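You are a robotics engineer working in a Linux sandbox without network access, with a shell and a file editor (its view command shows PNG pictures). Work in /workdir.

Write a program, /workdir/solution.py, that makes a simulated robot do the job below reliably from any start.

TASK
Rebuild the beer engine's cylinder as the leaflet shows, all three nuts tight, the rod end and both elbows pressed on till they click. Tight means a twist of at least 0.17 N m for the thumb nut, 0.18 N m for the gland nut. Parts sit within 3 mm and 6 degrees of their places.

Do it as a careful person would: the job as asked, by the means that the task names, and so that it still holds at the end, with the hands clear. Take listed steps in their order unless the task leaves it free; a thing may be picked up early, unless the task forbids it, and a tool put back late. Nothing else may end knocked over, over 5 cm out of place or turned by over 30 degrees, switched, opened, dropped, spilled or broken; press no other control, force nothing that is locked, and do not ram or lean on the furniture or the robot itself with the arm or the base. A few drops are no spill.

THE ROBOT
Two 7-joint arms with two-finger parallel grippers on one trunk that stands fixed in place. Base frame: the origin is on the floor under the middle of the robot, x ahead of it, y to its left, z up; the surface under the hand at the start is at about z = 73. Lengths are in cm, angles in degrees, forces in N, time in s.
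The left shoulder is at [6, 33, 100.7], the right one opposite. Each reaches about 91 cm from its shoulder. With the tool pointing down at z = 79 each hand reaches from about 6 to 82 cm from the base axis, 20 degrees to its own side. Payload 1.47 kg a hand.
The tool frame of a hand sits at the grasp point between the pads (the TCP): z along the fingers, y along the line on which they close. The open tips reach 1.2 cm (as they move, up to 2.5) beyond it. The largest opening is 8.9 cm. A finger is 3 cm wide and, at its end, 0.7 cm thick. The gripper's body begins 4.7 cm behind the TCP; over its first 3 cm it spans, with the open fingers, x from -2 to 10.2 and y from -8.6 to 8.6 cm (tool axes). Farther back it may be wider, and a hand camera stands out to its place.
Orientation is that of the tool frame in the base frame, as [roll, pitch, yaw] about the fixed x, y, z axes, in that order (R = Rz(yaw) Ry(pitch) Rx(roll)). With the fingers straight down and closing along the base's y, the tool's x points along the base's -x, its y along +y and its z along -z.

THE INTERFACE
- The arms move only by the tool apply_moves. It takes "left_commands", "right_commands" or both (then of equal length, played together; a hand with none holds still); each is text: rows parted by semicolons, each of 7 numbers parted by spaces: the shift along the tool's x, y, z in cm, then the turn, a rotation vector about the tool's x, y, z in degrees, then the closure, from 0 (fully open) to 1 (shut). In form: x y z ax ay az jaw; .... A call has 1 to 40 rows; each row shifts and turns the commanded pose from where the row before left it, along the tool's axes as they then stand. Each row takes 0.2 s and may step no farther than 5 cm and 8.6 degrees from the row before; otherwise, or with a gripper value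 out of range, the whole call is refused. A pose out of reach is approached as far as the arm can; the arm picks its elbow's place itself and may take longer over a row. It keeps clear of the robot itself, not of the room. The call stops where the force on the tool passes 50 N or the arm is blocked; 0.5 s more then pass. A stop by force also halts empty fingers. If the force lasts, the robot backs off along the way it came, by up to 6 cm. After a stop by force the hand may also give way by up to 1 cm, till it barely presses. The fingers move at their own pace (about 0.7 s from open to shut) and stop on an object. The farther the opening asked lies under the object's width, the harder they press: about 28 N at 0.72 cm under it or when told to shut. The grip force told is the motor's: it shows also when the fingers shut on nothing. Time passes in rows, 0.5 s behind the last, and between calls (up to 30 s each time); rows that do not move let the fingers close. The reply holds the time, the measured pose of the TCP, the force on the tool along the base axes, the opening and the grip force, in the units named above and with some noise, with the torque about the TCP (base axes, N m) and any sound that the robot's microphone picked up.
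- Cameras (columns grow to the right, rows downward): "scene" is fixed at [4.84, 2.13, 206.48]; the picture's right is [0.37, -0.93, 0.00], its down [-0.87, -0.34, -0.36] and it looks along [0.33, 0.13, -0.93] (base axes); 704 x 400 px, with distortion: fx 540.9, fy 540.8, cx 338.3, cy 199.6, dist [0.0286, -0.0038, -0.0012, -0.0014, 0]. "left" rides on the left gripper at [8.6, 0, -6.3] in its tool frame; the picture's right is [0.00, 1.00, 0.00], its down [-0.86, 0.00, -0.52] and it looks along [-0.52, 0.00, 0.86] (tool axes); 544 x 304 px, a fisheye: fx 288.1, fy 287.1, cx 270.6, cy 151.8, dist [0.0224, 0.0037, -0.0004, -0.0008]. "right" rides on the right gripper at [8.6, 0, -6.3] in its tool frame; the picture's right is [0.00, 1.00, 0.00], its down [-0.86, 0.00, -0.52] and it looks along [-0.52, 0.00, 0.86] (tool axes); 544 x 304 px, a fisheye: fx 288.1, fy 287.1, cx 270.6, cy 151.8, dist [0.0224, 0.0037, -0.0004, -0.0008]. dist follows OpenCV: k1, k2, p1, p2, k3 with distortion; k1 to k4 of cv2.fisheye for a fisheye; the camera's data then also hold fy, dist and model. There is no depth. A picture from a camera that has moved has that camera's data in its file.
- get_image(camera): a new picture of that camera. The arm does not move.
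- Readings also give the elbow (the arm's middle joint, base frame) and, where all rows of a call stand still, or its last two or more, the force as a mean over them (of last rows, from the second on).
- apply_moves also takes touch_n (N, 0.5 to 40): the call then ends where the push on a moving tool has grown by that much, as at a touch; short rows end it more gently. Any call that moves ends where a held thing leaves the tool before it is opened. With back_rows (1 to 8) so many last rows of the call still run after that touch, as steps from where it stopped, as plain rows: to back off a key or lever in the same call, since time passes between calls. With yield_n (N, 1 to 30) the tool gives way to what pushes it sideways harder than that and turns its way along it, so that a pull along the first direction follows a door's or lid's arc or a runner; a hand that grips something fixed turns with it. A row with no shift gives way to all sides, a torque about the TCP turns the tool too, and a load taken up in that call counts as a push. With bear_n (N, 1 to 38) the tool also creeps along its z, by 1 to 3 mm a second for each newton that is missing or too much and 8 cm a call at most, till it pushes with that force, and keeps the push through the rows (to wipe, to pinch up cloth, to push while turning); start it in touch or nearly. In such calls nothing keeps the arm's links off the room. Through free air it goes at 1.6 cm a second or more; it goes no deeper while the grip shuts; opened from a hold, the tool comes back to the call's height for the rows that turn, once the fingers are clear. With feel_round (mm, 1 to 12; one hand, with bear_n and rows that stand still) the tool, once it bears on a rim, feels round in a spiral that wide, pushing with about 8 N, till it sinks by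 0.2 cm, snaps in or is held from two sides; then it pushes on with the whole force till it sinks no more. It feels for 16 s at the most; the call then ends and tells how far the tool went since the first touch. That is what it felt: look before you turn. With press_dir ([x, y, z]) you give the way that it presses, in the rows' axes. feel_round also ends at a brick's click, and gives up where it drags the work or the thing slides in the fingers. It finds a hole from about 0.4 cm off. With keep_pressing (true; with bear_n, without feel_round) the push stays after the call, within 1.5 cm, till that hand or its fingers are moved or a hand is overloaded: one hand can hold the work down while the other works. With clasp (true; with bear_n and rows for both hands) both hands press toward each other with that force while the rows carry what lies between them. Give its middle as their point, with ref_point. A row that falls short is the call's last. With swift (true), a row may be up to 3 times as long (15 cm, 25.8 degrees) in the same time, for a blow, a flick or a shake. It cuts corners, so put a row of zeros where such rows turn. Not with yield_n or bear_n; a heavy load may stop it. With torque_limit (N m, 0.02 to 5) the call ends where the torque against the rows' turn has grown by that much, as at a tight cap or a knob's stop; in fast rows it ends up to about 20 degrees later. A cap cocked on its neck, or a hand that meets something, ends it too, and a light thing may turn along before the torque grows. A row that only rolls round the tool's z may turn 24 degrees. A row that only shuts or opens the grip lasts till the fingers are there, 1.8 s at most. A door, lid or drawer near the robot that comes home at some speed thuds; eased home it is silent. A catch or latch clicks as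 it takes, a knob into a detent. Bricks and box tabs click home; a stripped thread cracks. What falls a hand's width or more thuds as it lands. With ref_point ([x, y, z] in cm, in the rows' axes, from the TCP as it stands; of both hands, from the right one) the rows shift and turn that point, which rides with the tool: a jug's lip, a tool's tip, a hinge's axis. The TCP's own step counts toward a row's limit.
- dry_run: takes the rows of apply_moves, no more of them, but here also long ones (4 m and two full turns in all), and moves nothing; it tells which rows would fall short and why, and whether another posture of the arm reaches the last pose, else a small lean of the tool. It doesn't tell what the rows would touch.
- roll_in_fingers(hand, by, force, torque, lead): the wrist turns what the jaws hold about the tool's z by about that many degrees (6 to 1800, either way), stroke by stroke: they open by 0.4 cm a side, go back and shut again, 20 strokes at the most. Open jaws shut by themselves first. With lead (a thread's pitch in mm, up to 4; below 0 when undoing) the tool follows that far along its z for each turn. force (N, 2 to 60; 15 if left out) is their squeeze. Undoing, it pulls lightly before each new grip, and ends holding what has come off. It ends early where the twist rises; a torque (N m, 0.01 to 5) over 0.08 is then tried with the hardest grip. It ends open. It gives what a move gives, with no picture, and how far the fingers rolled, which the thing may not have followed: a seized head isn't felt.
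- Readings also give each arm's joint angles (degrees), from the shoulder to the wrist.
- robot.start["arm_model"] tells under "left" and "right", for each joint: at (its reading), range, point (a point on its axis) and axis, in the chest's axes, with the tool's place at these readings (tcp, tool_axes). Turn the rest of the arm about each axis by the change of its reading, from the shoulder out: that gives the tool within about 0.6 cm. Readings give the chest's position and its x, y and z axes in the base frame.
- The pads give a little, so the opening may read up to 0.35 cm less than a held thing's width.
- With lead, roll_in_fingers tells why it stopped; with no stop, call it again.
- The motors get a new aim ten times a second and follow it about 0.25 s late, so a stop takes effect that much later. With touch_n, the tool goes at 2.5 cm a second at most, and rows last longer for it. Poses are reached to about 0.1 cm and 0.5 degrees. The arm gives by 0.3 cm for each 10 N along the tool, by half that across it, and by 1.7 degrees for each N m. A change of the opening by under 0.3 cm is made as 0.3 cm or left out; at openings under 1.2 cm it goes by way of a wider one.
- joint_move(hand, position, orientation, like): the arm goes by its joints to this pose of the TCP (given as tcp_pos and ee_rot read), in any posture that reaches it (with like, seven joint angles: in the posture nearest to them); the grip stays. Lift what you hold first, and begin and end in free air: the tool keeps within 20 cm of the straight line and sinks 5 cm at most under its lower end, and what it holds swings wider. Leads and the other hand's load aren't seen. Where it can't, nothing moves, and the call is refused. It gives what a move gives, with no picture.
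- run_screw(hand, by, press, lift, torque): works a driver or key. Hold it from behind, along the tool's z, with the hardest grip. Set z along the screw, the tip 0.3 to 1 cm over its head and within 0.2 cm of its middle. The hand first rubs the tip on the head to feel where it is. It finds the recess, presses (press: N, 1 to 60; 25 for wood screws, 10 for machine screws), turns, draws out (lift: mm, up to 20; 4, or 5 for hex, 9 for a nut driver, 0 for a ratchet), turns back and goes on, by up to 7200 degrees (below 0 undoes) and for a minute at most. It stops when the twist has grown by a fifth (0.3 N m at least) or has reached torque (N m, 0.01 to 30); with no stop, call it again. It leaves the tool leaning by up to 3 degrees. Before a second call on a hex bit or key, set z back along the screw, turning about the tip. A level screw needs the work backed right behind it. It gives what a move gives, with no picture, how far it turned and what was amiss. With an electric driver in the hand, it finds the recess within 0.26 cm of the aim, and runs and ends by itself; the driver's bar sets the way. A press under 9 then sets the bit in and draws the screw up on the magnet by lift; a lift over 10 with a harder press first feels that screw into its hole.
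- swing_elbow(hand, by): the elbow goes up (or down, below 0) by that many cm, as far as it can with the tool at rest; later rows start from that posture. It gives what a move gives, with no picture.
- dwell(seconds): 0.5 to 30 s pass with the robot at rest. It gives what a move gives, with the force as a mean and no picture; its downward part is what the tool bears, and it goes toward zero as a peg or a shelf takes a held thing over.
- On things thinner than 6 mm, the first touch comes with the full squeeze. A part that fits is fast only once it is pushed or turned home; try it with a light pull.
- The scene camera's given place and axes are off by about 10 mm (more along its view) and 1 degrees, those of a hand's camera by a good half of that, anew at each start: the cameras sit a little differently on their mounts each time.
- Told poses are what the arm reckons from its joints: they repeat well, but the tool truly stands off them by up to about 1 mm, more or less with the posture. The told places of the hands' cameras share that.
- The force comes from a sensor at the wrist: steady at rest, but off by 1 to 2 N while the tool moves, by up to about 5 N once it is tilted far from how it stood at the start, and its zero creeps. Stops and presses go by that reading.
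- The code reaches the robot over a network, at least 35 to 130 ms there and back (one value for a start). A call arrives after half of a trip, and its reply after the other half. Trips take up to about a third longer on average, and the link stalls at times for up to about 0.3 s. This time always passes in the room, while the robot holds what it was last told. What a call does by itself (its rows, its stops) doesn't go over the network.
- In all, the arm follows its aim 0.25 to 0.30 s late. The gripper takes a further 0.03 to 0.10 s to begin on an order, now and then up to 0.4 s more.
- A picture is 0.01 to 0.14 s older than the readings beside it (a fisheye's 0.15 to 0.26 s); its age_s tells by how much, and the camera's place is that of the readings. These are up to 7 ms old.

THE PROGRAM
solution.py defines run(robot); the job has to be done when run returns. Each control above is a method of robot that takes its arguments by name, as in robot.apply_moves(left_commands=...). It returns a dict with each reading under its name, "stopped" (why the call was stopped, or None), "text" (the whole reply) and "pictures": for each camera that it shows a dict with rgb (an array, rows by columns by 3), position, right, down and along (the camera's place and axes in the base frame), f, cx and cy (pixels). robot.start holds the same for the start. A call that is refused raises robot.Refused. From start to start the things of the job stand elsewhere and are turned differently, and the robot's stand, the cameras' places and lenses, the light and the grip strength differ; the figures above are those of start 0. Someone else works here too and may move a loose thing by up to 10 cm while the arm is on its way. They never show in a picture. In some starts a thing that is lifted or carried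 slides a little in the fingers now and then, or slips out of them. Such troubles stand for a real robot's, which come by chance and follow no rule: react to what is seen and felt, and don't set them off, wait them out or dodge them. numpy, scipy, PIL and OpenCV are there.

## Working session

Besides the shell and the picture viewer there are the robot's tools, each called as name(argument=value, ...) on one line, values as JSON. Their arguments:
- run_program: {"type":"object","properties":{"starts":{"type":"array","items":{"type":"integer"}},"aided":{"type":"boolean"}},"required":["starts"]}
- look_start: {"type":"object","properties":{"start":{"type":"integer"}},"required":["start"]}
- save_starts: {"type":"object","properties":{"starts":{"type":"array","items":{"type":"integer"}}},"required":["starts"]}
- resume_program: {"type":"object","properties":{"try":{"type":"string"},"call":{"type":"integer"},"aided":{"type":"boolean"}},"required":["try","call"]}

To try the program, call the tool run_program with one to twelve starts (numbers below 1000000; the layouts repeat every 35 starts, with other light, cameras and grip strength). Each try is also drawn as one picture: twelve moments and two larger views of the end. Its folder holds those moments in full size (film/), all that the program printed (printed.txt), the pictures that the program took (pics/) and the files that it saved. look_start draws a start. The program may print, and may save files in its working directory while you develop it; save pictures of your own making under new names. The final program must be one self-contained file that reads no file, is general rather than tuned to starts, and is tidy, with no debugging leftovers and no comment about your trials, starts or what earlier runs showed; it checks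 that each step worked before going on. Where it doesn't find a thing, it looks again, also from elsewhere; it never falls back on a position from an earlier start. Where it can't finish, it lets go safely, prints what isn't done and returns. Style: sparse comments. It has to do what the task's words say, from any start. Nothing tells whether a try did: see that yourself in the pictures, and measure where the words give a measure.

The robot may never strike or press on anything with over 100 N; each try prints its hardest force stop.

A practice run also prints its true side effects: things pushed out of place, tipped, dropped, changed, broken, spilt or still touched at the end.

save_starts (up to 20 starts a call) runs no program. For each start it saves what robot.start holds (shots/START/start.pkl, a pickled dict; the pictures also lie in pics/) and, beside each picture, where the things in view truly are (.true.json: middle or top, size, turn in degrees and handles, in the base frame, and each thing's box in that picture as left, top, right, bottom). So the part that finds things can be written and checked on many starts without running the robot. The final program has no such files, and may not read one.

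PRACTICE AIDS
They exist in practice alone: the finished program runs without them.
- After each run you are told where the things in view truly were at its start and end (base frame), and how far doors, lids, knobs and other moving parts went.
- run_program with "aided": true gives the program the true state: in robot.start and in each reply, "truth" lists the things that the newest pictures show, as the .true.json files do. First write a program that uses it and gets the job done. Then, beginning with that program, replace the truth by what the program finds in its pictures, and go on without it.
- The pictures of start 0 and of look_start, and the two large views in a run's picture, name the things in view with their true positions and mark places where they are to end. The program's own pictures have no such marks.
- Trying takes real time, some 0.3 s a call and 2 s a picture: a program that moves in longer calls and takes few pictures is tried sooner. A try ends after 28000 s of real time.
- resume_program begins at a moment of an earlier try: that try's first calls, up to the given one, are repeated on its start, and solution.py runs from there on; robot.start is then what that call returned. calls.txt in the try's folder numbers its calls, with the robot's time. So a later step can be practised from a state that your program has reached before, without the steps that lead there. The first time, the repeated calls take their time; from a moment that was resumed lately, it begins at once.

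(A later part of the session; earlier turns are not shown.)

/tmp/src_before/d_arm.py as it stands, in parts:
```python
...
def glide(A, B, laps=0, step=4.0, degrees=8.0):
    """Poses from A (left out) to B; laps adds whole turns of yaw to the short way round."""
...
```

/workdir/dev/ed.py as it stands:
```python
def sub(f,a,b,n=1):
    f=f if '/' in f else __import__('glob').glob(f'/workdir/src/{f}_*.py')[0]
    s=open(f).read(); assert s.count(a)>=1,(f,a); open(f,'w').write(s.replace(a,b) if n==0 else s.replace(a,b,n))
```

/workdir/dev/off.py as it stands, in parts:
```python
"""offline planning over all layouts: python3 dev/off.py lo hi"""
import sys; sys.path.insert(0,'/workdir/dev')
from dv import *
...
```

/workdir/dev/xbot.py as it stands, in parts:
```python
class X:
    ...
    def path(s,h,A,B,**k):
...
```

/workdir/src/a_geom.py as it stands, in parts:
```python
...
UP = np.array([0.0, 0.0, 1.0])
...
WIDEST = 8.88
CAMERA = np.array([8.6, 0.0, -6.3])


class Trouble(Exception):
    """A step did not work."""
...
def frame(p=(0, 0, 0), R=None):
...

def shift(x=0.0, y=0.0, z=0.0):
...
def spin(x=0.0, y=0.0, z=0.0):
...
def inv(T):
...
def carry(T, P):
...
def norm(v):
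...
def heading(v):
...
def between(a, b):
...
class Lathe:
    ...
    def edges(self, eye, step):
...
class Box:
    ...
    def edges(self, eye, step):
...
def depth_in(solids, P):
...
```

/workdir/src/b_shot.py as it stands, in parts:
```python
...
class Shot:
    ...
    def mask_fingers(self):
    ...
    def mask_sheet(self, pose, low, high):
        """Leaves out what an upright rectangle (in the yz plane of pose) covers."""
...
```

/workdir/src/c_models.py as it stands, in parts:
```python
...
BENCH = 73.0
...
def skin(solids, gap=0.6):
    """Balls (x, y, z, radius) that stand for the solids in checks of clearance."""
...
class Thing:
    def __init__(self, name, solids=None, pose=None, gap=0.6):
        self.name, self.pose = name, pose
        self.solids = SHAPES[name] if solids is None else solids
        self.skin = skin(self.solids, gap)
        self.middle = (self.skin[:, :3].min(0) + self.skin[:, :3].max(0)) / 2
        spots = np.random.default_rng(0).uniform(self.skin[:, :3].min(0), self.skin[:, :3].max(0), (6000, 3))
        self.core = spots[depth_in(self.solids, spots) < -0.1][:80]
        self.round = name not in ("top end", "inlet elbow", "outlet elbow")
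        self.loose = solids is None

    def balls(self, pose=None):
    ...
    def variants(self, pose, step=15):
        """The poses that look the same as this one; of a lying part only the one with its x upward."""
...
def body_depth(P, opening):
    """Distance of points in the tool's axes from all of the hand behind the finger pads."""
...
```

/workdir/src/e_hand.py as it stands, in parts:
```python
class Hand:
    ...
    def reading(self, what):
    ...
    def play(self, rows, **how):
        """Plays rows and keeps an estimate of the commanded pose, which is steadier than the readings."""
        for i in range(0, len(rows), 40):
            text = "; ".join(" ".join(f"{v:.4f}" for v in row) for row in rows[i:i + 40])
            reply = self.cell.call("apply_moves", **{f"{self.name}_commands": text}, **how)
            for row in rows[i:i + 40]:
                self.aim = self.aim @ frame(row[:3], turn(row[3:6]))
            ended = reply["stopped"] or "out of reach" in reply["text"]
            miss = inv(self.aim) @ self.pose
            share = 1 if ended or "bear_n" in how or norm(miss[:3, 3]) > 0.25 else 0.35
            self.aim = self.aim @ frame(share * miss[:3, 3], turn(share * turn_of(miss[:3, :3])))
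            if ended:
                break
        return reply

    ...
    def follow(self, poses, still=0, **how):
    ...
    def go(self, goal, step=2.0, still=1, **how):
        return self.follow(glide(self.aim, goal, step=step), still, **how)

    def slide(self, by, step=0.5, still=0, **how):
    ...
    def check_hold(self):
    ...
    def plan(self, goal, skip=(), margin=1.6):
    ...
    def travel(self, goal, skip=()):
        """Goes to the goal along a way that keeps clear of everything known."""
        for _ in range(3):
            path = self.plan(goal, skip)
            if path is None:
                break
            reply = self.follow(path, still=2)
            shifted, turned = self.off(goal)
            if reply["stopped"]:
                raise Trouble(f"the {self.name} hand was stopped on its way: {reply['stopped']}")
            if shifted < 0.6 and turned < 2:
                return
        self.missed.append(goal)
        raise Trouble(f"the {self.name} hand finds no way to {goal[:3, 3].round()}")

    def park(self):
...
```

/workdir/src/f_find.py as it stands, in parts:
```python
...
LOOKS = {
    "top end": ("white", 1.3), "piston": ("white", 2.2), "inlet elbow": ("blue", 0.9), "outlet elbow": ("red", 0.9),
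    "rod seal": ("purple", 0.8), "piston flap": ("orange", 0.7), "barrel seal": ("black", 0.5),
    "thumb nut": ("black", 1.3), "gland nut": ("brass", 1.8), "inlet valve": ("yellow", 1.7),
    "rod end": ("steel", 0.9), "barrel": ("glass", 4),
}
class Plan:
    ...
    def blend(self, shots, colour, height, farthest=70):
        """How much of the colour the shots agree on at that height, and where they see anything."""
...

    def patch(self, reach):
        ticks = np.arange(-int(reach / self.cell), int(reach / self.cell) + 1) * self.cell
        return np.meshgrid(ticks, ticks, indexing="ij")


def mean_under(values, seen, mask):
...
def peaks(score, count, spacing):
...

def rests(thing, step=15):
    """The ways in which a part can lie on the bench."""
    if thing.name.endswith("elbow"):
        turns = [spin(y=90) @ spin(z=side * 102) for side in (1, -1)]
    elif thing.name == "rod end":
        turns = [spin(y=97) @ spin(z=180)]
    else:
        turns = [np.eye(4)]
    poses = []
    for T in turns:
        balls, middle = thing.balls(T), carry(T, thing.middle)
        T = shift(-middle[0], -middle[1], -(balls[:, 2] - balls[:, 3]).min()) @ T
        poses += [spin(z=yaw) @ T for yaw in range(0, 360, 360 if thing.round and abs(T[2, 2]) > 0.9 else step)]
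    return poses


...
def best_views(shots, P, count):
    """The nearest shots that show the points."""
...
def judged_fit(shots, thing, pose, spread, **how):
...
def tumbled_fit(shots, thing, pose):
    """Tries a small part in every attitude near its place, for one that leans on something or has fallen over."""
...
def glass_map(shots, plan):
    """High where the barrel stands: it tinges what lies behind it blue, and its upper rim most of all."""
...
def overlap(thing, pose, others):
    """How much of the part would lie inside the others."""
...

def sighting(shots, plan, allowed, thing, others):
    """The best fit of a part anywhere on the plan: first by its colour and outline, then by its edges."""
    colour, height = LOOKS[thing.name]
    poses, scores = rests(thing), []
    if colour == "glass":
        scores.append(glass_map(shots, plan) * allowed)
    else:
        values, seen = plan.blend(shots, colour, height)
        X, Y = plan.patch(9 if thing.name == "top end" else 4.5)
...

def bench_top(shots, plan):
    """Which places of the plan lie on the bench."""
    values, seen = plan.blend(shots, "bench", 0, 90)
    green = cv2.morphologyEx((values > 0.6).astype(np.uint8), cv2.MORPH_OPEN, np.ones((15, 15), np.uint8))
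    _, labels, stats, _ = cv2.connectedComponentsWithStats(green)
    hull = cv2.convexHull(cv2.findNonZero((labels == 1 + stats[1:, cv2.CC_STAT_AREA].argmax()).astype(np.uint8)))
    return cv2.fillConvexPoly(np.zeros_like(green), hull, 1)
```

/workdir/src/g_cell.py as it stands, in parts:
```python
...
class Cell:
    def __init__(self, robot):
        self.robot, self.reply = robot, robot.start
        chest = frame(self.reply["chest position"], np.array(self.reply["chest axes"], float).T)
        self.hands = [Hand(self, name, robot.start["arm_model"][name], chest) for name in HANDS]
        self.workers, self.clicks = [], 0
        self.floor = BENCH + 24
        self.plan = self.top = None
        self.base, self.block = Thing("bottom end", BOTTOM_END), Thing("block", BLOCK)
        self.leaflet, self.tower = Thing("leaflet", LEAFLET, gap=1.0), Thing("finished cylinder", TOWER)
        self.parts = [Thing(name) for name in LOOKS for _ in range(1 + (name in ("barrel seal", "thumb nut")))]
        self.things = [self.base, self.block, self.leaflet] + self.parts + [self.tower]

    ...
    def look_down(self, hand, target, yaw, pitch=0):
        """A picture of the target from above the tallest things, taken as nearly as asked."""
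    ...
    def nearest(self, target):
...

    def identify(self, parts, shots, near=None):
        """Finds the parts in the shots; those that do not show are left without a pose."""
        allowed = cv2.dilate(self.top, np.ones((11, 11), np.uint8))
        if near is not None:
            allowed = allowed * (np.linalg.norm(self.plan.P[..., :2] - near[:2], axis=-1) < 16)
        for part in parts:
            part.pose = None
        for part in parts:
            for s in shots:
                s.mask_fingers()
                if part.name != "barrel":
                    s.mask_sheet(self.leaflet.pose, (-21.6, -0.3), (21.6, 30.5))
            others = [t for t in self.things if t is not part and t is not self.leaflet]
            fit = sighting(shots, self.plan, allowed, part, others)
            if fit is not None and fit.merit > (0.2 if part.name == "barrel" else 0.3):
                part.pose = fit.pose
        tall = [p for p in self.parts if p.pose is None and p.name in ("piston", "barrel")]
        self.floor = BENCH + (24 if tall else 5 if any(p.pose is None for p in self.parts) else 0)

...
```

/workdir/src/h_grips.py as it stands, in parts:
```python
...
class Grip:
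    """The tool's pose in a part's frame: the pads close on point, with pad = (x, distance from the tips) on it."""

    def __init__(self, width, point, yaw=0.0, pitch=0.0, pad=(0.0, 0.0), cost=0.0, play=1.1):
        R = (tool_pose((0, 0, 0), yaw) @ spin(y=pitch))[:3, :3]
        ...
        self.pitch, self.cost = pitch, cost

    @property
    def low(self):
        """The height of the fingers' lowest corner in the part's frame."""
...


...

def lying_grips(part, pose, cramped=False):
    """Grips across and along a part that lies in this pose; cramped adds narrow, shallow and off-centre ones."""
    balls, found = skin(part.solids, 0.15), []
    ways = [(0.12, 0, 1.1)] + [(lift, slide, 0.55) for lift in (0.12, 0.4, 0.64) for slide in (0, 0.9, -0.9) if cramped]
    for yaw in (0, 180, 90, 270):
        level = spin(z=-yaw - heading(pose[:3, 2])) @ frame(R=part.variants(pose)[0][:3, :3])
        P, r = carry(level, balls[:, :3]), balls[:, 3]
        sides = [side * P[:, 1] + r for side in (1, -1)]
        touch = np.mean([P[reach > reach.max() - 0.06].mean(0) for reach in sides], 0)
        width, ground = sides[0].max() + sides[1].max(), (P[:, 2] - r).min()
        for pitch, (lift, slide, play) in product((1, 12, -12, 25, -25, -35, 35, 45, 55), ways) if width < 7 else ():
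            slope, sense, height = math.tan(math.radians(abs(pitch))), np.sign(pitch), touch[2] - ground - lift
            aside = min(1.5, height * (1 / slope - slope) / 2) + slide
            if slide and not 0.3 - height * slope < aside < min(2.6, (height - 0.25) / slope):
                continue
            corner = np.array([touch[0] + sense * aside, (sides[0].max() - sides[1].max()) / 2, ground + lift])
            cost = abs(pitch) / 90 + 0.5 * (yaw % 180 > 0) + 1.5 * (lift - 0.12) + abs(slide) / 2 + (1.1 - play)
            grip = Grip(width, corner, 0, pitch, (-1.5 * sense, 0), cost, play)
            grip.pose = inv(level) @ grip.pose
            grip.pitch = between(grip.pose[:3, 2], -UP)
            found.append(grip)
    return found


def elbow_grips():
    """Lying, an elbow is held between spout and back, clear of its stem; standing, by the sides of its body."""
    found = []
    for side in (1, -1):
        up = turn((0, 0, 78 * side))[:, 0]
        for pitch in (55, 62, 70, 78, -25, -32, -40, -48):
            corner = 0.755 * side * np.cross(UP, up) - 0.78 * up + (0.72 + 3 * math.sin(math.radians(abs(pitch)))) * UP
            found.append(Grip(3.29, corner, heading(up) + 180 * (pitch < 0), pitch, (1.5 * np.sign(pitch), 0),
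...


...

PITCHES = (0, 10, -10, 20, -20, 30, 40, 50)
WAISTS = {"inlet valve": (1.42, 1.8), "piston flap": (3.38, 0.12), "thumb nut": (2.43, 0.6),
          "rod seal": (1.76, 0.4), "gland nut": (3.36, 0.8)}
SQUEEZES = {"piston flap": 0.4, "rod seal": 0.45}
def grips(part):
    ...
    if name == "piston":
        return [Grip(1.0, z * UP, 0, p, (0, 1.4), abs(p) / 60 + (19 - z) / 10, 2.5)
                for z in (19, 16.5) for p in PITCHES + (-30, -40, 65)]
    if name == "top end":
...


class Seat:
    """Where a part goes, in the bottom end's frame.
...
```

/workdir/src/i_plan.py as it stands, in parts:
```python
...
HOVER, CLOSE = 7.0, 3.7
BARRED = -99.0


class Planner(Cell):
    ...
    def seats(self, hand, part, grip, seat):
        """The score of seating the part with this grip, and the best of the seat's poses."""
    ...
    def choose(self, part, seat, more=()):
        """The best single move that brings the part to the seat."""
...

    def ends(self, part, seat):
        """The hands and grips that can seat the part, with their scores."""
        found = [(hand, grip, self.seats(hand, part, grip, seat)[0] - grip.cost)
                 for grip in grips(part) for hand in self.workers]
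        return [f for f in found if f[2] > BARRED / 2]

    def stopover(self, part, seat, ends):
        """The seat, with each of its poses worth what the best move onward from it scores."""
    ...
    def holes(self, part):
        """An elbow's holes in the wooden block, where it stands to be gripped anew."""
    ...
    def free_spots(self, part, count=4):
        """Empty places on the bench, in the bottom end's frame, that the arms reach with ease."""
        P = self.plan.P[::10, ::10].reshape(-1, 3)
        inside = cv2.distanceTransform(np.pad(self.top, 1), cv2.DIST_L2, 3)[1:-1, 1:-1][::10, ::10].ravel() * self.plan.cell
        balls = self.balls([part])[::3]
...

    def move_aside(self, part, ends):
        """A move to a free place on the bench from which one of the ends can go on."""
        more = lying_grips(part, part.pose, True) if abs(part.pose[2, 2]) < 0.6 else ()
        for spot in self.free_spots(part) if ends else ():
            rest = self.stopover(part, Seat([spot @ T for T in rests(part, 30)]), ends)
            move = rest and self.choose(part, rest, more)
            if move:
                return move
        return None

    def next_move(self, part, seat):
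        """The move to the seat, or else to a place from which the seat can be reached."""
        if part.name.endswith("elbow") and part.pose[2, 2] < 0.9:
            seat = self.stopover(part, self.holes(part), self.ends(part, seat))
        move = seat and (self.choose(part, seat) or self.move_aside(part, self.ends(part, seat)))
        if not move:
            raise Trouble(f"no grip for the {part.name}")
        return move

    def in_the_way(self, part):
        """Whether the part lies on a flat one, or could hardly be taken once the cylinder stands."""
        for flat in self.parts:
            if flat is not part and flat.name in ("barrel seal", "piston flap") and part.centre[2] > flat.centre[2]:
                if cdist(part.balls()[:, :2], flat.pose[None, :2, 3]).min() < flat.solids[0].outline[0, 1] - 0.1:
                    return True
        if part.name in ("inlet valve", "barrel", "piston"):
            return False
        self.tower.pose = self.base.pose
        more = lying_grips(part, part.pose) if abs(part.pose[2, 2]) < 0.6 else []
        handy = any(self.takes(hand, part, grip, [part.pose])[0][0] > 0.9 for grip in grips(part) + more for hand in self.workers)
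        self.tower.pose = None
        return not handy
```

View /tmp/m.png

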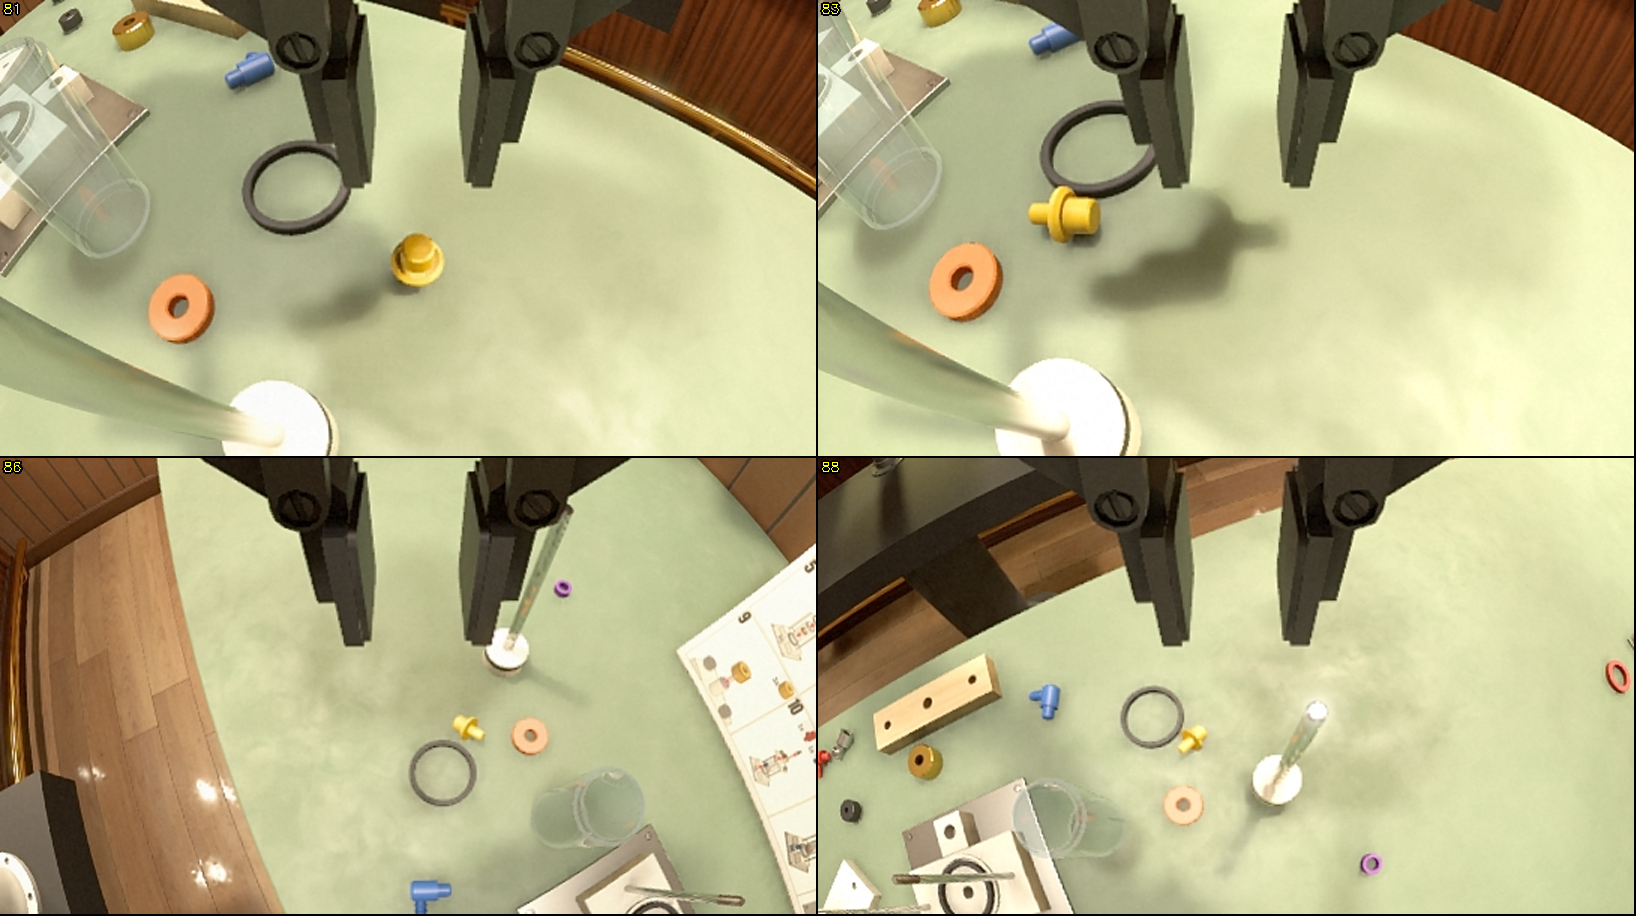

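```bash
cd /workdir; grep -h "seated " runs/0[12]*/notes.txt | grep -v "fit seated" | sed -E 's/^\[[0-9]+\] //' | sort | cut -c1-140 | awk '{k=$2" "$3; c[k]++; if(c[k]<=5) print}'; for f in runs/0[12]*/notes.txt; do awk '/ move /{p=$3" "$4} /fit look_at_hold/{n++; if(n%2==1) a=$NF; else print p, a, $NF}' $f; done | sed -E 's/ (left|right) / /' | sort | awk '{k=$1" "$2; if(NF==3)k=$1; s[k]=s[k]" "$(NF-1)"/"$NF} END{for(k in s) print k":"s[k]}' | cut -c1-260; tail -n2 runs/024_start7[2-9]/notes.txt | cut -c1-100 | head -12
```

```text
seated barrel (0.1,-0.1,3.3-15.0 y13 t0) saw [ 0.07 -0.02  0.02] tilt 1 yaw 0.0 merit 0.33 n 270
seated barrel seal (0.0,0.0,3.2-4.0 y56 t1) saw [-0.03 -0.05 -0.03] tilt 1 yaw -0.0 merit 0.78 n 242
seated barrel seal (0.0,0.0,3.2-4.0 y57 t1) saw [-0.03 -0.04 -0.03] tilt 1 yaw -0.0 merit 0.77 n 241
seated barrel seal (0.1,-0.0,14.4-15.1 y176 t0) saw [-0.01 -0.01  0.  ] tilt 1 yaw 0.0 merit 0.90 n 233
seated barrel seal (0.2,-0.0,3.2-3.9 y61 t180) saw [-0.02  0.05 -0.  ] tilt 0 yaw 0.0 merit 0.79 n 259
seated barrel seal (0.2,-0.1,3.2-3.9 y-151 t0) saw [ 0.03 -0.05  0.05] tilt 1 yaw -0.0 merit 0.72 n 259
seated inlet elbow (-6.6,-0.0,2.1-5.4 y-89 t0)
seated inlet valve (0.1,-0.0,1.9-4.8 y-113 t0) saw [-0.04  0.   -0.06] tilt 1 yaw -0.0 merit 0.83 n 62
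seated outlet elbow (-5.4,-0.0,15.4-18.8 y-84 t1)
seated outlet elbow (-5.4,-0.0,15.4-18.8 y-84 t1)
seated outlet elbow (-5.4,-0.0,15.4-18.8 y-84 t1)
seated outlet elbow (-5.4,-0.0,15.4-18.8 y-84 t1)
seated outlet elbow (-5.4,-0.0,15.4-18.8 y-84 t1)
seated piston (-11.1,17.4,-2.2-5.0 y-14 t95) saw [-0.32  0.49  0.23] tilt 3 yaw 0.0 merit 0.13 n 189
seated piston flap (-0.1,-0.7,2.7-6.7 y43 t54) saw [ 0.   -0.    0.01] tilt 0 yaw 0.0 merit 0.10 n 59
seated rod end (-0.1,0.1,23.0-26.6 y-87 t0)
seated thumb nut (0.1,5.0,16.7-18.5 y34 t0) saw [-0.    0.01  0.07] tilt 1 yaw -0.0 merit 0.77 n 88
seated top end (-1.3,0.1,15.1-19.5 y-90 t0) saw [ 0.12  0.06 -0.01] tilt 1 yaw 0.1 merit 0.75 n 347
inlet valve: 0.75/0.96
barrel: 0.50/0.57
0.48 0.65: 0.48/0.65
inlet elbow: 0.56/0.57 0.66/0.82
top end: 0.67/0.67
piston: 0.20/0.25
outlet elbow: 0.31/0.52 0.57/0.85
0.72 0.79: 0.72/0.79
thumb nut: 0.48/0.83 0.72/0.79
rod end: 0.21/0.57
piston flap: 0.56/0.63
0.41 0.35: 0.41/0.35
0.88 0.89: 0.88/0.89
barrel seal: 0.22/0.87 0.39/0.57 0.42/0.43 0.43/0.54 0.45/0.76 0.46/0.41 0.49/0.64 0.53/0.49 0.72/0.72 0.72/0.79 0.73/0.76 0.78/0.75 0.80/0.80 0.82/0.83 0.87/0.93
==> runs/024_start72/notes.txt <==
[36] !! TypeError: can't multiply sequence by non-int of type 'numpy.bool'
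[36] !! real 205 cpu 24

==> runs/024_start73/notes.txt <==
[50] !! TypeError: can't multiply sequence by non-int of type 'numpy.bool'
[50] !! real 215 cpu 25

==> runs/024_start74/notes.txt <==
[74] !! TypeError: can't multiply sequence by non-int of type 'numpy.bool'
[74] !! real 259 cpu 26
```

```bash
cd /workdir; mkdir -p dev/keep/v27 && cp src/* dev/keep/v27/ && cat > /tmp/e1.py <<'EOF'
import sys; sys.path.insert(0,'/workdir/dev')
from ed import sub
# ---- things
sub('c','''        self.loose = solids is None
''','''        self.loose, self.lost, self.seat = solids is None, False, None
        self.faint = 0.2 if name == "barrel" else 0.3
''')
sub('c','''    @property
    def centre(self):''','''    def flip(self):
        """Swaps the ends of a part that is the same either way up."""
        if self.name in ("barrel seal", "barrel", "piston flap", "rod seal"):
            self.pose = self.pose @ shift(z=2 * self.middle[2]) @ spin(y=180)

    @property
    def tilt(self):
        return between(self.pose[:3, 2], UP)

    @property
    def centre(self):''')
# ---- hand
sub('e','''            miss = inv(self.aim) @ self.pose
            share = 1 if ended or "bear_n" in how or norm(miss[:3, 3]) > 0.25 else 0.35
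''','''            miss, push = inv(self.aim) @ self.pose, self.push @ self.aim[:3, :3]
            miss[:3, 3] -= GIVE * (push - np.clip(push, -2, 2)) * (not ended)
            share = 1 if ended or "bear_n" in how or norm(miss[:3, 3]) > 0.25 else 0.35
''')
sub('a','''CAMERA = np.array([8.6, 0.0, -6.3])
''','''CAMERA = np.array([8.6, 0.0, -6.3])
GIVE = np.array([0.015, 0.015, 0.03])
''')
sub('e','''        return self.follow(glide(self.aim, goal, step=step), still, **how)
''','''        reply = self.follow(glide(self.aim, goal, step=step), still, **how)
        if self.came_free(reply):
            reply = self.follow(glide(self.aim, goal, step=step), still, **how)
        return reply

    def came_free(self, reply):
        """Whether a move ended only because the empty fingers left something that they had touched."""
        return self.held is None and "left the tool" in (reply["stopped"] or "")
''')
sub('e','''            if reply["stopped"]:
                raise Trouble(f"the {self.name} hand was stopped on its way: {reply['stopped']}")
            if shifted < 0.6 and turned < 2:
''','''            self.check_hold()
            if reply["stopped"] and not self.came_free(reply):
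                raise Trouble(f"the {self.name} hand was stopped on its way: {reply['stopped']}")
            self.idle_force = self.reading("wrist_force")
            if shifted < 0.6 and turned < 2:
''')
# ---- finding
sub('f','''def rests(thing, step=15):
    """The ways in which a part can lie on the bench."""
    if thing.name.endswith("elbow"):
        turns = [spin(y=90) @ spin(z=side * 102) for side in (1, -1)]
    elif thing.name == "rod end":
        turns = [spin(y=97) @ spin(z=180)]
    else:
        turns = [np.eye(4)]
    poses = []
    for T in turns:
        balls, middle = thing.balls(T), carry(T, thing.middle)
''','''TUMBLES = {"inlet valve": (65, 110.5, 180), "barrel": (90,), "piston": (94.7,), "thumb nut": (90, 180),
           "rod seal": (90,), "gland nut": (90, 180), "rod end": (0,)}


def rests(thing, step=15, tumbled=False):
    """The ways in which a part lies on the bench as a rule, or after a fall."""
    if tumbled:
        turns = [spin(y=tilt) @ spin(z=180) for tilt in TUMBLES.get(thing.name, ())]
    elif thing.name.endswith("elbow"):
        turns = [spin(y=90) @ spin(z=side * 102) for side in (1, -1)]
    elif thing.name == "rod end":
        turns = [spin(y=97) @ spin(z=180)]
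    else:
        turns = [np.eye(4)]
    poses = []
    for T in turns:
        balls, middle = thing.balls(T), carry(T, thing.core.mean(0) if tumbled else thing.middle)
''')
a=open('/workdir/src/f_find.py').read()
i=a.index('def sighting('); j=a.index('def bench_top(')
a=a[:i]+'''def likeness(shots, plan, thing, poses, tumbled):
    """For each of the rests, how well the part's colour fills its outline at each place of the plan."""
    colour, height = LOOKS[thing.name]
    if colour == "glass" and not tumbled:
        return [glass_map(shots, plan)]
    colour, blends, scores = "steel" if tumbled and thing.name == "piston" else colour, {}, []
    X, Y = plan.patch(max(4.5, np.hypot(*thing.balls(poses[0])[:, :2].T).max() + 1.5))
    for T in poses:
        if tumbled:
            height = round(carry(T, thing.core)[:, 2].mean() + 0.2, 1)
        if height not in blends:
            blends[height] = plan.blend(shots, colour, height)
        levels = np.arange(0.3, 2 * height, 0.5) if tumbled else [height - 0.15]
        depth = np.min([depth_in(thing.solids, carry(inv(T), np.stack([X, Y, 0 * X + z], -1))) for z in levels], 0)
        inside, cover = mean_under(*blends[height], depth < 0)
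        around, _ = mean_under(*blends[height], (depth > 0.35) & (depth < 1.0))
        scores.append((inside - around) * (cover > 0.6))
    return scores


def sighting(shots, plan, allowed, thing, others, tumbled=False):
    """The best fit of a part anywhere on the plan: first by its colour and outline, then by its edges."""
    small = thing.skin[:, 2].max() < 4
    poses = rests(thing, 15 if small or not tumbled else 5, tumbled)
    if not poses:
        return None
    scores, fits, spots = np.array(likeness(shots, plan, thing, poses, tumbled)) * allowed, [], []
    spread = (0.4, 0.25, 7, 12) if small else (0.5, 0.03, 0.3, 6)
    for top, i, j in peaks(scores.max(0), 25, int(1.5 / plan.cell)):
        if top < 0.06 or len(spots) > 4 or (spots and top < 0.55 * spots[0]):
            break
        i0, j0 = max(i - 3, 0), max(j - 3, 0)
        near = scores[:, i0:i + 4, j0:j + 4]
        for rank, k in enumerate(np.argsort(-near.max((1, 2)))[:12 if tumbled else 4]):
            di, dj = np.unravel_index(near[k].argmax(), near[k].shape)
            pose = frame(plan.P[i0 + di, j0 + dj], plan.origin[:3, :3]) @ poses[k]
            views = best_views(shots, carry(pose, thing.core) * (1, 1, 0) + (plan.P[i, j, 2] + LOOKS[thing.name][1]) * UP, 5)
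            if not views or overlap(thing, pose, others) > 0.45:
                break
            fit = judged_fit(views, thing, pose, spread, reaches=(5, 4, 3, 2, 2, 1.5))
            if overlap(thing, fit.pose, others) < 0.45:
                fits.append((fit, views))
                spots += [top] * (rank == 0)
        if fits and max(f.share for f, _ in fits) > 0.72:
            break
    if not fits:
        return None
    fit, views = max(fits, key=lambda f: f[0].merit)
    if (small or thing.name == "top end") and fit.share < 0.62:
        other = tumbled_fit(views, thing, fit.pose)
        return other if other.merit > fit.merit + 0.04 else fit
    return fit


'''+a[j:]
open('/workdir/src/f_find.py','w').write(a)
sub('f','''    def patch(self, reach):''','''    def drape(self, things):
        """Lifts the places onto the level faces of the things."""
        self.P[..., 2] = BENCH
        for thing in things:
            P = carry(inv(thing.pose), self.P)
            for box in (s for s in thing.solids if isinstance(s, Box)):
                over = ((P[..., :2] > box.low[:2]) & (P[..., :2] < box.high[:2])).all(-1)
                self.P[over, 2] = np.maximum(self.P[over, 2], thing.pose[2, 3] + box.high[2])

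    def patch(self, reach):''')
# ---- cell
a=open('/workdir/src/g_cell.py').read()
i=a.index('    def identify(')
a=a[:i]+'''    def identify(self, parts, shots, near=None, fallen=False):
        """Finds the parts in the shots; those that do not show are left without a pose."""
        allowed = cv2.dilate(self.top, np.ones((11, 11), np.uint8))
        if near is not None:
            allowed = allowed * (np.linalg.norm(self.plan.P[..., :2] - near[:2], axis=-1) < 18)
        for part in parts:
            part.pose = None
        self.plan.drape([self.base, self.block] + [p for p in self.parts if not p.loose] if fallen else [])
        for part in parts:
            for s in shots:
                s.mask_fingers()
                if part.name != "barrel":
                    s.mask_sheet(self.leaflet.pose, (-21.6, -0.3), (21.6, 30.5))
            others = [t for t in self.things if t is not part and t is not self.leaflet]
            fits = [sighting(shots, self.plan, allowed, part, others, tumbled) for tumbled in {False, fallen}]
            fit = max(filter(None, fits), key=lambda f: f.merit, default=None)
            part.lost = fit is None or fit.merit < part.faint + 0.12 * (near is not None and part.name != "barrel")
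            if not part.lost:
                part.pose = fit.pose
        tall = [p for p in self.parts if p.pose is None and p.name in ("piston", "barrel")]
        self.floor = BENCH + (24 if tall else 5 if any(p.pose is None for p in self.parts) else 0)

    def seek(self, parts):
        """Looks for parts round where they were, then all over the bench."""
        wide = [carry(self.base.pose, (x, y, 0)) for y in (-20, 8, 36) for x in (-14, 12)]
        last = parts[0].centre if len(parts) == 1 and parts[0].pose is not None else None
        shots, aside = [], self.chance.uniform(-30, 30)
        for near, targets, yaws in ((last, [last], (60, 150, 240)), (None, wide, (110, 220))):
            if not parts or targets[0] is None:
                continue
            self.floor = max(self.floor, BENCH + 24 * any(p.name in ("piston", "barrel") for p in parts))
            for target in targets:
                hand = self.nearest(target)
                hand.other.park()
                for yaw in yaws:
                    shots += self.look_down(hand, np.r_[target[:2], BENCH], yaw + aside, 15)
            if shots:
                self.identify(parts, shots, near, fallen=True)
                parts = [p for p in parts if p.lost]
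        if parts:
            raise Trouble("not found: " + ", ".join(p.name for p in parts))
'''
open('/workdir/src/g_cell.py','w').write(a)
sub('g','''        self.workers, self.clicks = [], 0
''','''        self.workers, self.clicks = [], 0
        self.chance = np.random.default_rng(0)
''')
# ---- grips
a=open('/workdir/src/h_grips.py').read()
i=a.index('def lying_grips('); j=a.index('def elbow_grips(')
a=a[:i]+'''def lying_grips(part, pose, cramped=False):
    """Grips across and along a part that rests in this pose; cramped adds narrow, shallow and off-centre ones."""
    balls, found, pose = skin(part.solids, 0.15), [], part.variants(pose)[0]
    lying = abs(pose[2, 2]) < 0.6
    for yaw in (0, 180, 90, 270) if lying or not part.round else (0,):
        level = spin(z=-yaw - heading(pose[:3, 2 * lying])) @ frame(R=pose[:3, :3])
        P, r = carry(level, balls[:, :3]), balls[:, 3]
        sides = [side * P[:, 1] + r for side in (1, -1)]
        faces = [P[reach > reach.max() - 0.06] for reach in sides]
        touch = np.mean([face.mean(0) for face in faces], 0)
        long = max(min(np.ptp(face[:, 0]) for face in faces) / 2 - 0.45, 0)
        width, ground = sides[0].max() + sides[1].max(), (P[:, 2] - r).min()
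        slides = (0.9 + long) * np.array([0, 0.5, -0.5, 1, -1])
        ways = [(0.12, 0, 1.1)] + [(lift, slide, 0.55) for lift in (0.12, 0.4, 0.64) for slide in slides if cramped]
        for pitch, (lift, slide, play) in product(LEANS, ways) if width < 7 else ():
            slope, sense, height = math.tan(math.radians(abs(pitch))), np.sign(pitch), touch[2] - ground - lift
            aside = min(1.5, height * (1 / slope - slope) / 2)
            if slide:
                aside = np.clip(aside + slide, 0.3 - height * slope - long, min(2.6, (height - 0.25) / slope) + long)
            corner = np.array([touch[0] + sense * aside, (sides[0].max() - sides[1].max()) / 2, ground + lift])
            cost = abs(pitch) / 90 + 0.5 * (yaw % 180 > 0) + 1.5 * (lift - 0.12) + abs(slide) / (2 + 2 * long) + 1.1 - play
            grip = Grip(width, corner, 0, pitch, (-1.5 * sense, 0), cost, play)
            grip.pose = inv(level) @ grip.pose
            grip.pitch = between(grip.pose[:3, 2], -UP)
            own = part.balls(inv(grip.pose))
            if height > 0.1 and (body_depth(own[:, :3], width) - own[:, 3]).min() > 0.1:
                found.append(grip)
    return found


'''+a[j:]
open('/workdir/src/h_grips.py','w').write(a)
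sub('h','''PITCHES = (0, 10, -10, 20, -20, 30, 40, 50)
''','''PITCHES = (0, 10, -10, 20, -20, 30, 40, 50)
LEANS = (1, 12, -12, 25, -25, 35, -35, -41, 45, 50, 55, 63)
''')
sub('h','''        return [Grip(1.0, z * UP, 0, p, (0, 1.4), abs(p) / 60 + (19 - z) / 10, 2.5)
                for z in (19, 16.5) for p in PITCHES + (-30, -40, 65)]''','''        return [Grip(1.0, z * UP, 0, p, (0, 2), abs(p) / 60 + (z - 16.8) / 2, 2.5)
                for z in (16.8, 19) for p in PITCHES + (-30, -40, 65)]''')
# ---- planner
sub('i','''    def ends(self, part, seat):
        """The hands and grips that can seat the part, with their scores."""
        found = [(hand, grip, self.seats(hand, part, grip, seat)[0] - grip.cost)
                 for grip in grips(part) for hand in self.workers]
''','''    def ends(self, part, seat, among=None):
        """The hands and grips that can seat the part, with their scores."""
        found = [(hand, grip, self.seats(hand, part, grip, seat)[0] - grip.cost)
                 for grip in (grips(part) if among is None else among) for hand in self.workers]
''')
sub('i','''        P = self.plan.P[::10, ::10].reshape(-1, 3)
''','''        P = self.plan.P[::10, ::10].reshape(-1, 3) * (1, 1, 0)
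''')
a=open('/workdir/src/i_plan.py').read()
i=a.index('    def move_aside('); j=a.index('    def in_the_way(')
a=a[:i]+'''    def move_aside(self, part, ends):
        """A move to a free place on the bench from which one of the ends can go on."""
        more = lying_grips(part, part.pose, True) if part.tilt > 20 else ()
        fallen = bool(more) and abs(part.tilt - between(rests(part)[0][:3, 2], UP)) > 25
        for spot in self.free_spots(part, 2 if fallen else 4) if ends else ():
            for drop in DROPS.get(part.name, (0,)) if fallen else (0,):
                rest = self.stopover(part, Seat([spot @ T for T in rests(part, 30)], release=drop), ends)
                move = rest and self.choose(part, rest, more)
                if move:
                    return move
        return None

    def move_halfway(self, part, ends):
        """A move that lays a fallen part on its side so that the next one can stand it up."""
        more, drop = lying_grips(part, part.pose, True), DROPS.get(part.name, (0,))[-1]
        others = self.balls([part])[::3, :3]
        for spot, tilt in product(self.free_spots(part, 2), TUMBLES.get(part.name, ())):
            poses = [spot @ T for T in rests(part, 30, True) if abs(between(T[:3, 2], UP) - tilt) < 1
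                     and cdist(part.balls(self.base.pose @ spot @ T)[::3, :3], others).min() > 2]
            upright = self.stopover(part, Seat([spot @ T for T in rests(part, 30)], release=drop), ends)
            if upright and poses and 20 < tilt < 160:
                onward = sorted(lying_grips(part, poses[0], True), key=lambda g: g.cost)
                onward = self.ends(part, upright, [g for g in onward if g.pitch < 66][:60])
                side = self.stopover(part, Seat(poses, release=drop), onward)
                move = side and self.choose(part, side, more)
                if move:
                    return move
        return None

    def next_move(self, part, seat):
        """The move to the seat, or else to a place from which the seat can be reached."""
        if part.name.endswith("elbow") and part.pose[2, 2] < 0.9:
            seat = self.stopover(part, self.holes(part), self.ends(part, seat))
        if part.tilt > 120:
            part.flip()
        move = seat and self.choose(part, seat)
        ends = self.ends(part, seat) if seat and not move else []
        for way in (self.move_aside, self.move_aside, self.move_halfway) if ends else ():
            move = way(part, ends)
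            if move:
                break
            if 60 < part.tilt < 120:
                part.flip()
        if not move:
            raise Trouble(f"no grip for the {part.name}")
        return move

'''+a[j:]
open('/workdir/src/i_plan.py','w').write(a)
sub('i','''BARRED = -99.0
''','''BARRED = -99.0
DROPS = {"thumb nut": (0, 0.6), "gland nut": (0, 0.6), "rod seal": (0.6, 1.3), "inlet valve": (0, 0.3)}
''')
EOF
python3 /tmp/e1.py; cat dev/off.py dev/offall.sh; ls dev/keep /tmp/*.pkl | head -50
```

```text
"""offline planning over all layouts: python3 dev/off.py lo hi"""
import sys; sys.path.insert(0,'/workdir/dev')
from dv import *
FIX=pickle.load(open('/workdir/dev/keep/fix.pkl','rb'))
class R: pass
def layout(k):
    r=R(); r.start=pickle.load(open(f'/workdir/shots/{k}/start.pkl','rb'))
    c=Job(r); B=FIX[k].copy(); B[2,3]=73; c.base.pose=B; c.block.pose=B@shift(BLOCK_X)
    c.workers=[h for h in c.hands if apart(frame(h.chain.shoulder),B)<80]
    for h in c.hands: h.base=B
    T={}
    for cam in ('scene','left','right'):
        for t in json.load(open(f'/workdir/shots/{k}/pics/000_{cam}.true.json'))['things']: T[t['name'],tuple(t['centre'])]=t
    for t in T.values():
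        n=t['name'].replace('cylinder ','')
        if n=='leaflet': c.leaflet.pose=frame((*t['centre'][:2],73))@spin(z=t['yaw']+90)@shift(-7.1)@spin(y=LEAFLET_LEAN); continue
        ps=[p for p in c.parts if p.name==n and p.pose is None]
        if not ps: continue
        p=ps[0]
        if n.endswith('elbow') or n=='rod end':
            rs=rests(p); rng=np.random.default_rng(k+int(os.environ.get('SEED',0))*100); best=None
            for i in rng.permutation(len(rs)):
                T0=frame((*t['centre'][:2],73+max(0,t['centre'][2]-73.8)*(n!='rod end')))@rs[i]
                d=min(0.02,min(depth_in(o.solids,carry(inv(o.pose),p.balls(T0)[:,:3])).min() for o in (c.base,c.block)))
                if best is None or d>best[0]+.03: best=(d,T0)
            p.pose=best[1]
        else:
            Rz=spin(z=t['yaw']+90); m=carry(Rz,p.middle); p.pose=frame((t['centre'][0]-m[0],t['centre'][1]-m[1],t['foot_top_z'][0]))@Rz
    c.plan=Plan(B,(-36,34),(-42,58),0.2); L=carry(inv(B),c.plan.P); c.top=((L[...,0]>-25.5)&(L[...,1]>-31)).astype(np.uint8); c.floor=73
    return c
class Done(Exception): pass
def dry(c,k):
    out=[]
    def deliver(part,seat):
        for _ in range(4):
            t=time.time()
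            try: m=c.next_move(part,seat)
            except Trouble as e: out.append('FAIL!'); part.pose=c.base.pose@seat.poses[0]; raise Done
            out.append(f"{m.hand.name[0]}{m.grip.pitch:.0f}"+(f"({m.score:.1f})" if m.score<2.5 else '')+('' if m.seat is seat else '>')+(f'[{time.time()-t:.0f}s]' if time.time()-t>8 else ''))
            part.pose=c.base.pose@m.end
            if m.seat is seat: raise Done
    c.deliver=deliver
    for p in c.parts:
        if p.pose is None: p.pose=c.base.pose@shift(-12,-12)@rests(p)[0]
    pre=[]
    def grasp(part,m): pre.append(f"{part.name}:{m.hand.name[0]}{m.grip.pitch:.0f}({m.score:.1f})"); part.pose=c.base.pose@m.end; return True
    c.grasp=grasp; c.bring=c.let_go=lambda m:None
    t=time.time(); c.clear_the_way(); pre.append('%.0fs'%(time.time()-t))
    for name,step in c.steps():
        if name is None: continue
        ps=[p for p in c.parts if p.name==name and p.loose and p.pose is not None]
        out.append('|'+name.split()[0][:3])
        if not ps:
            p=[p for p in c.parts if p.name==name and p.loose][0]; p.pose=c.base.pose@shift(-12,-12)@rests(p)[0]; ps=[p]; out.append('?')
        try: step(ps[0])
        except Done: pass
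        if name=='thumb nut': ps[0].pose=shift(z=-.55)@ps[0].pose
        if name=='gland nut': ps[0].pose=shift(z=-.5)@ps[0].pose
        ps[0].loose=False
    s=' '.join(out).replace(' |','|'); print(k,*pre,s if len(sys.argv)>2 else s[s.rindex('|inl'):],flush=True)
if __name__=='__main__':
    for k in eval(sys.argv[1]): dry(layout(k),k)
export OMP_NUM_THREADS=1 OPENBLAS_NUM_THREADS=1
timeout 550 python3 dev/off.py "range(0,35,2)" $1 > /tmp/o1.txt 2>&1 &
timeout 550 python3 dev/off.py "range(1,35,2)" $1 > /tmp/o2.txt 2>&1; wait; cat /tmp/o1.txt /tmp/o2.txt | sort -n
/tmp/M0.pkl
/tmp/fix.pkl
/tmp/sv_35.pkl
/tmp/sv_36.pkl
/tmp/sv_37.pkl
/tmp/sv_38.pkl
/tmp/sv_39.pkl
/tmp/sv_40.pkl
/tmp/sv_41.pkl
/tmp/sv_42.pkl
/tmp/sv_43.pkl
/tmp/sv_44.pkl
/tmp/sv_45.pkl
/tmp/sv_46.pkl
/tmp/sv_47.pkl

dev/keep:
fix.pkl
sv_35.pkl
sv_36.pkl
sv_37.pkl
sv_38.pkl
sv_39.pkl
sv_40.pkl
sv_41.pkl
sv_42.pkl
sv_43.pkl
sv_44.pkl
sv_45.pkl
sv_46.pkl
sv_47.pkl
v27
```

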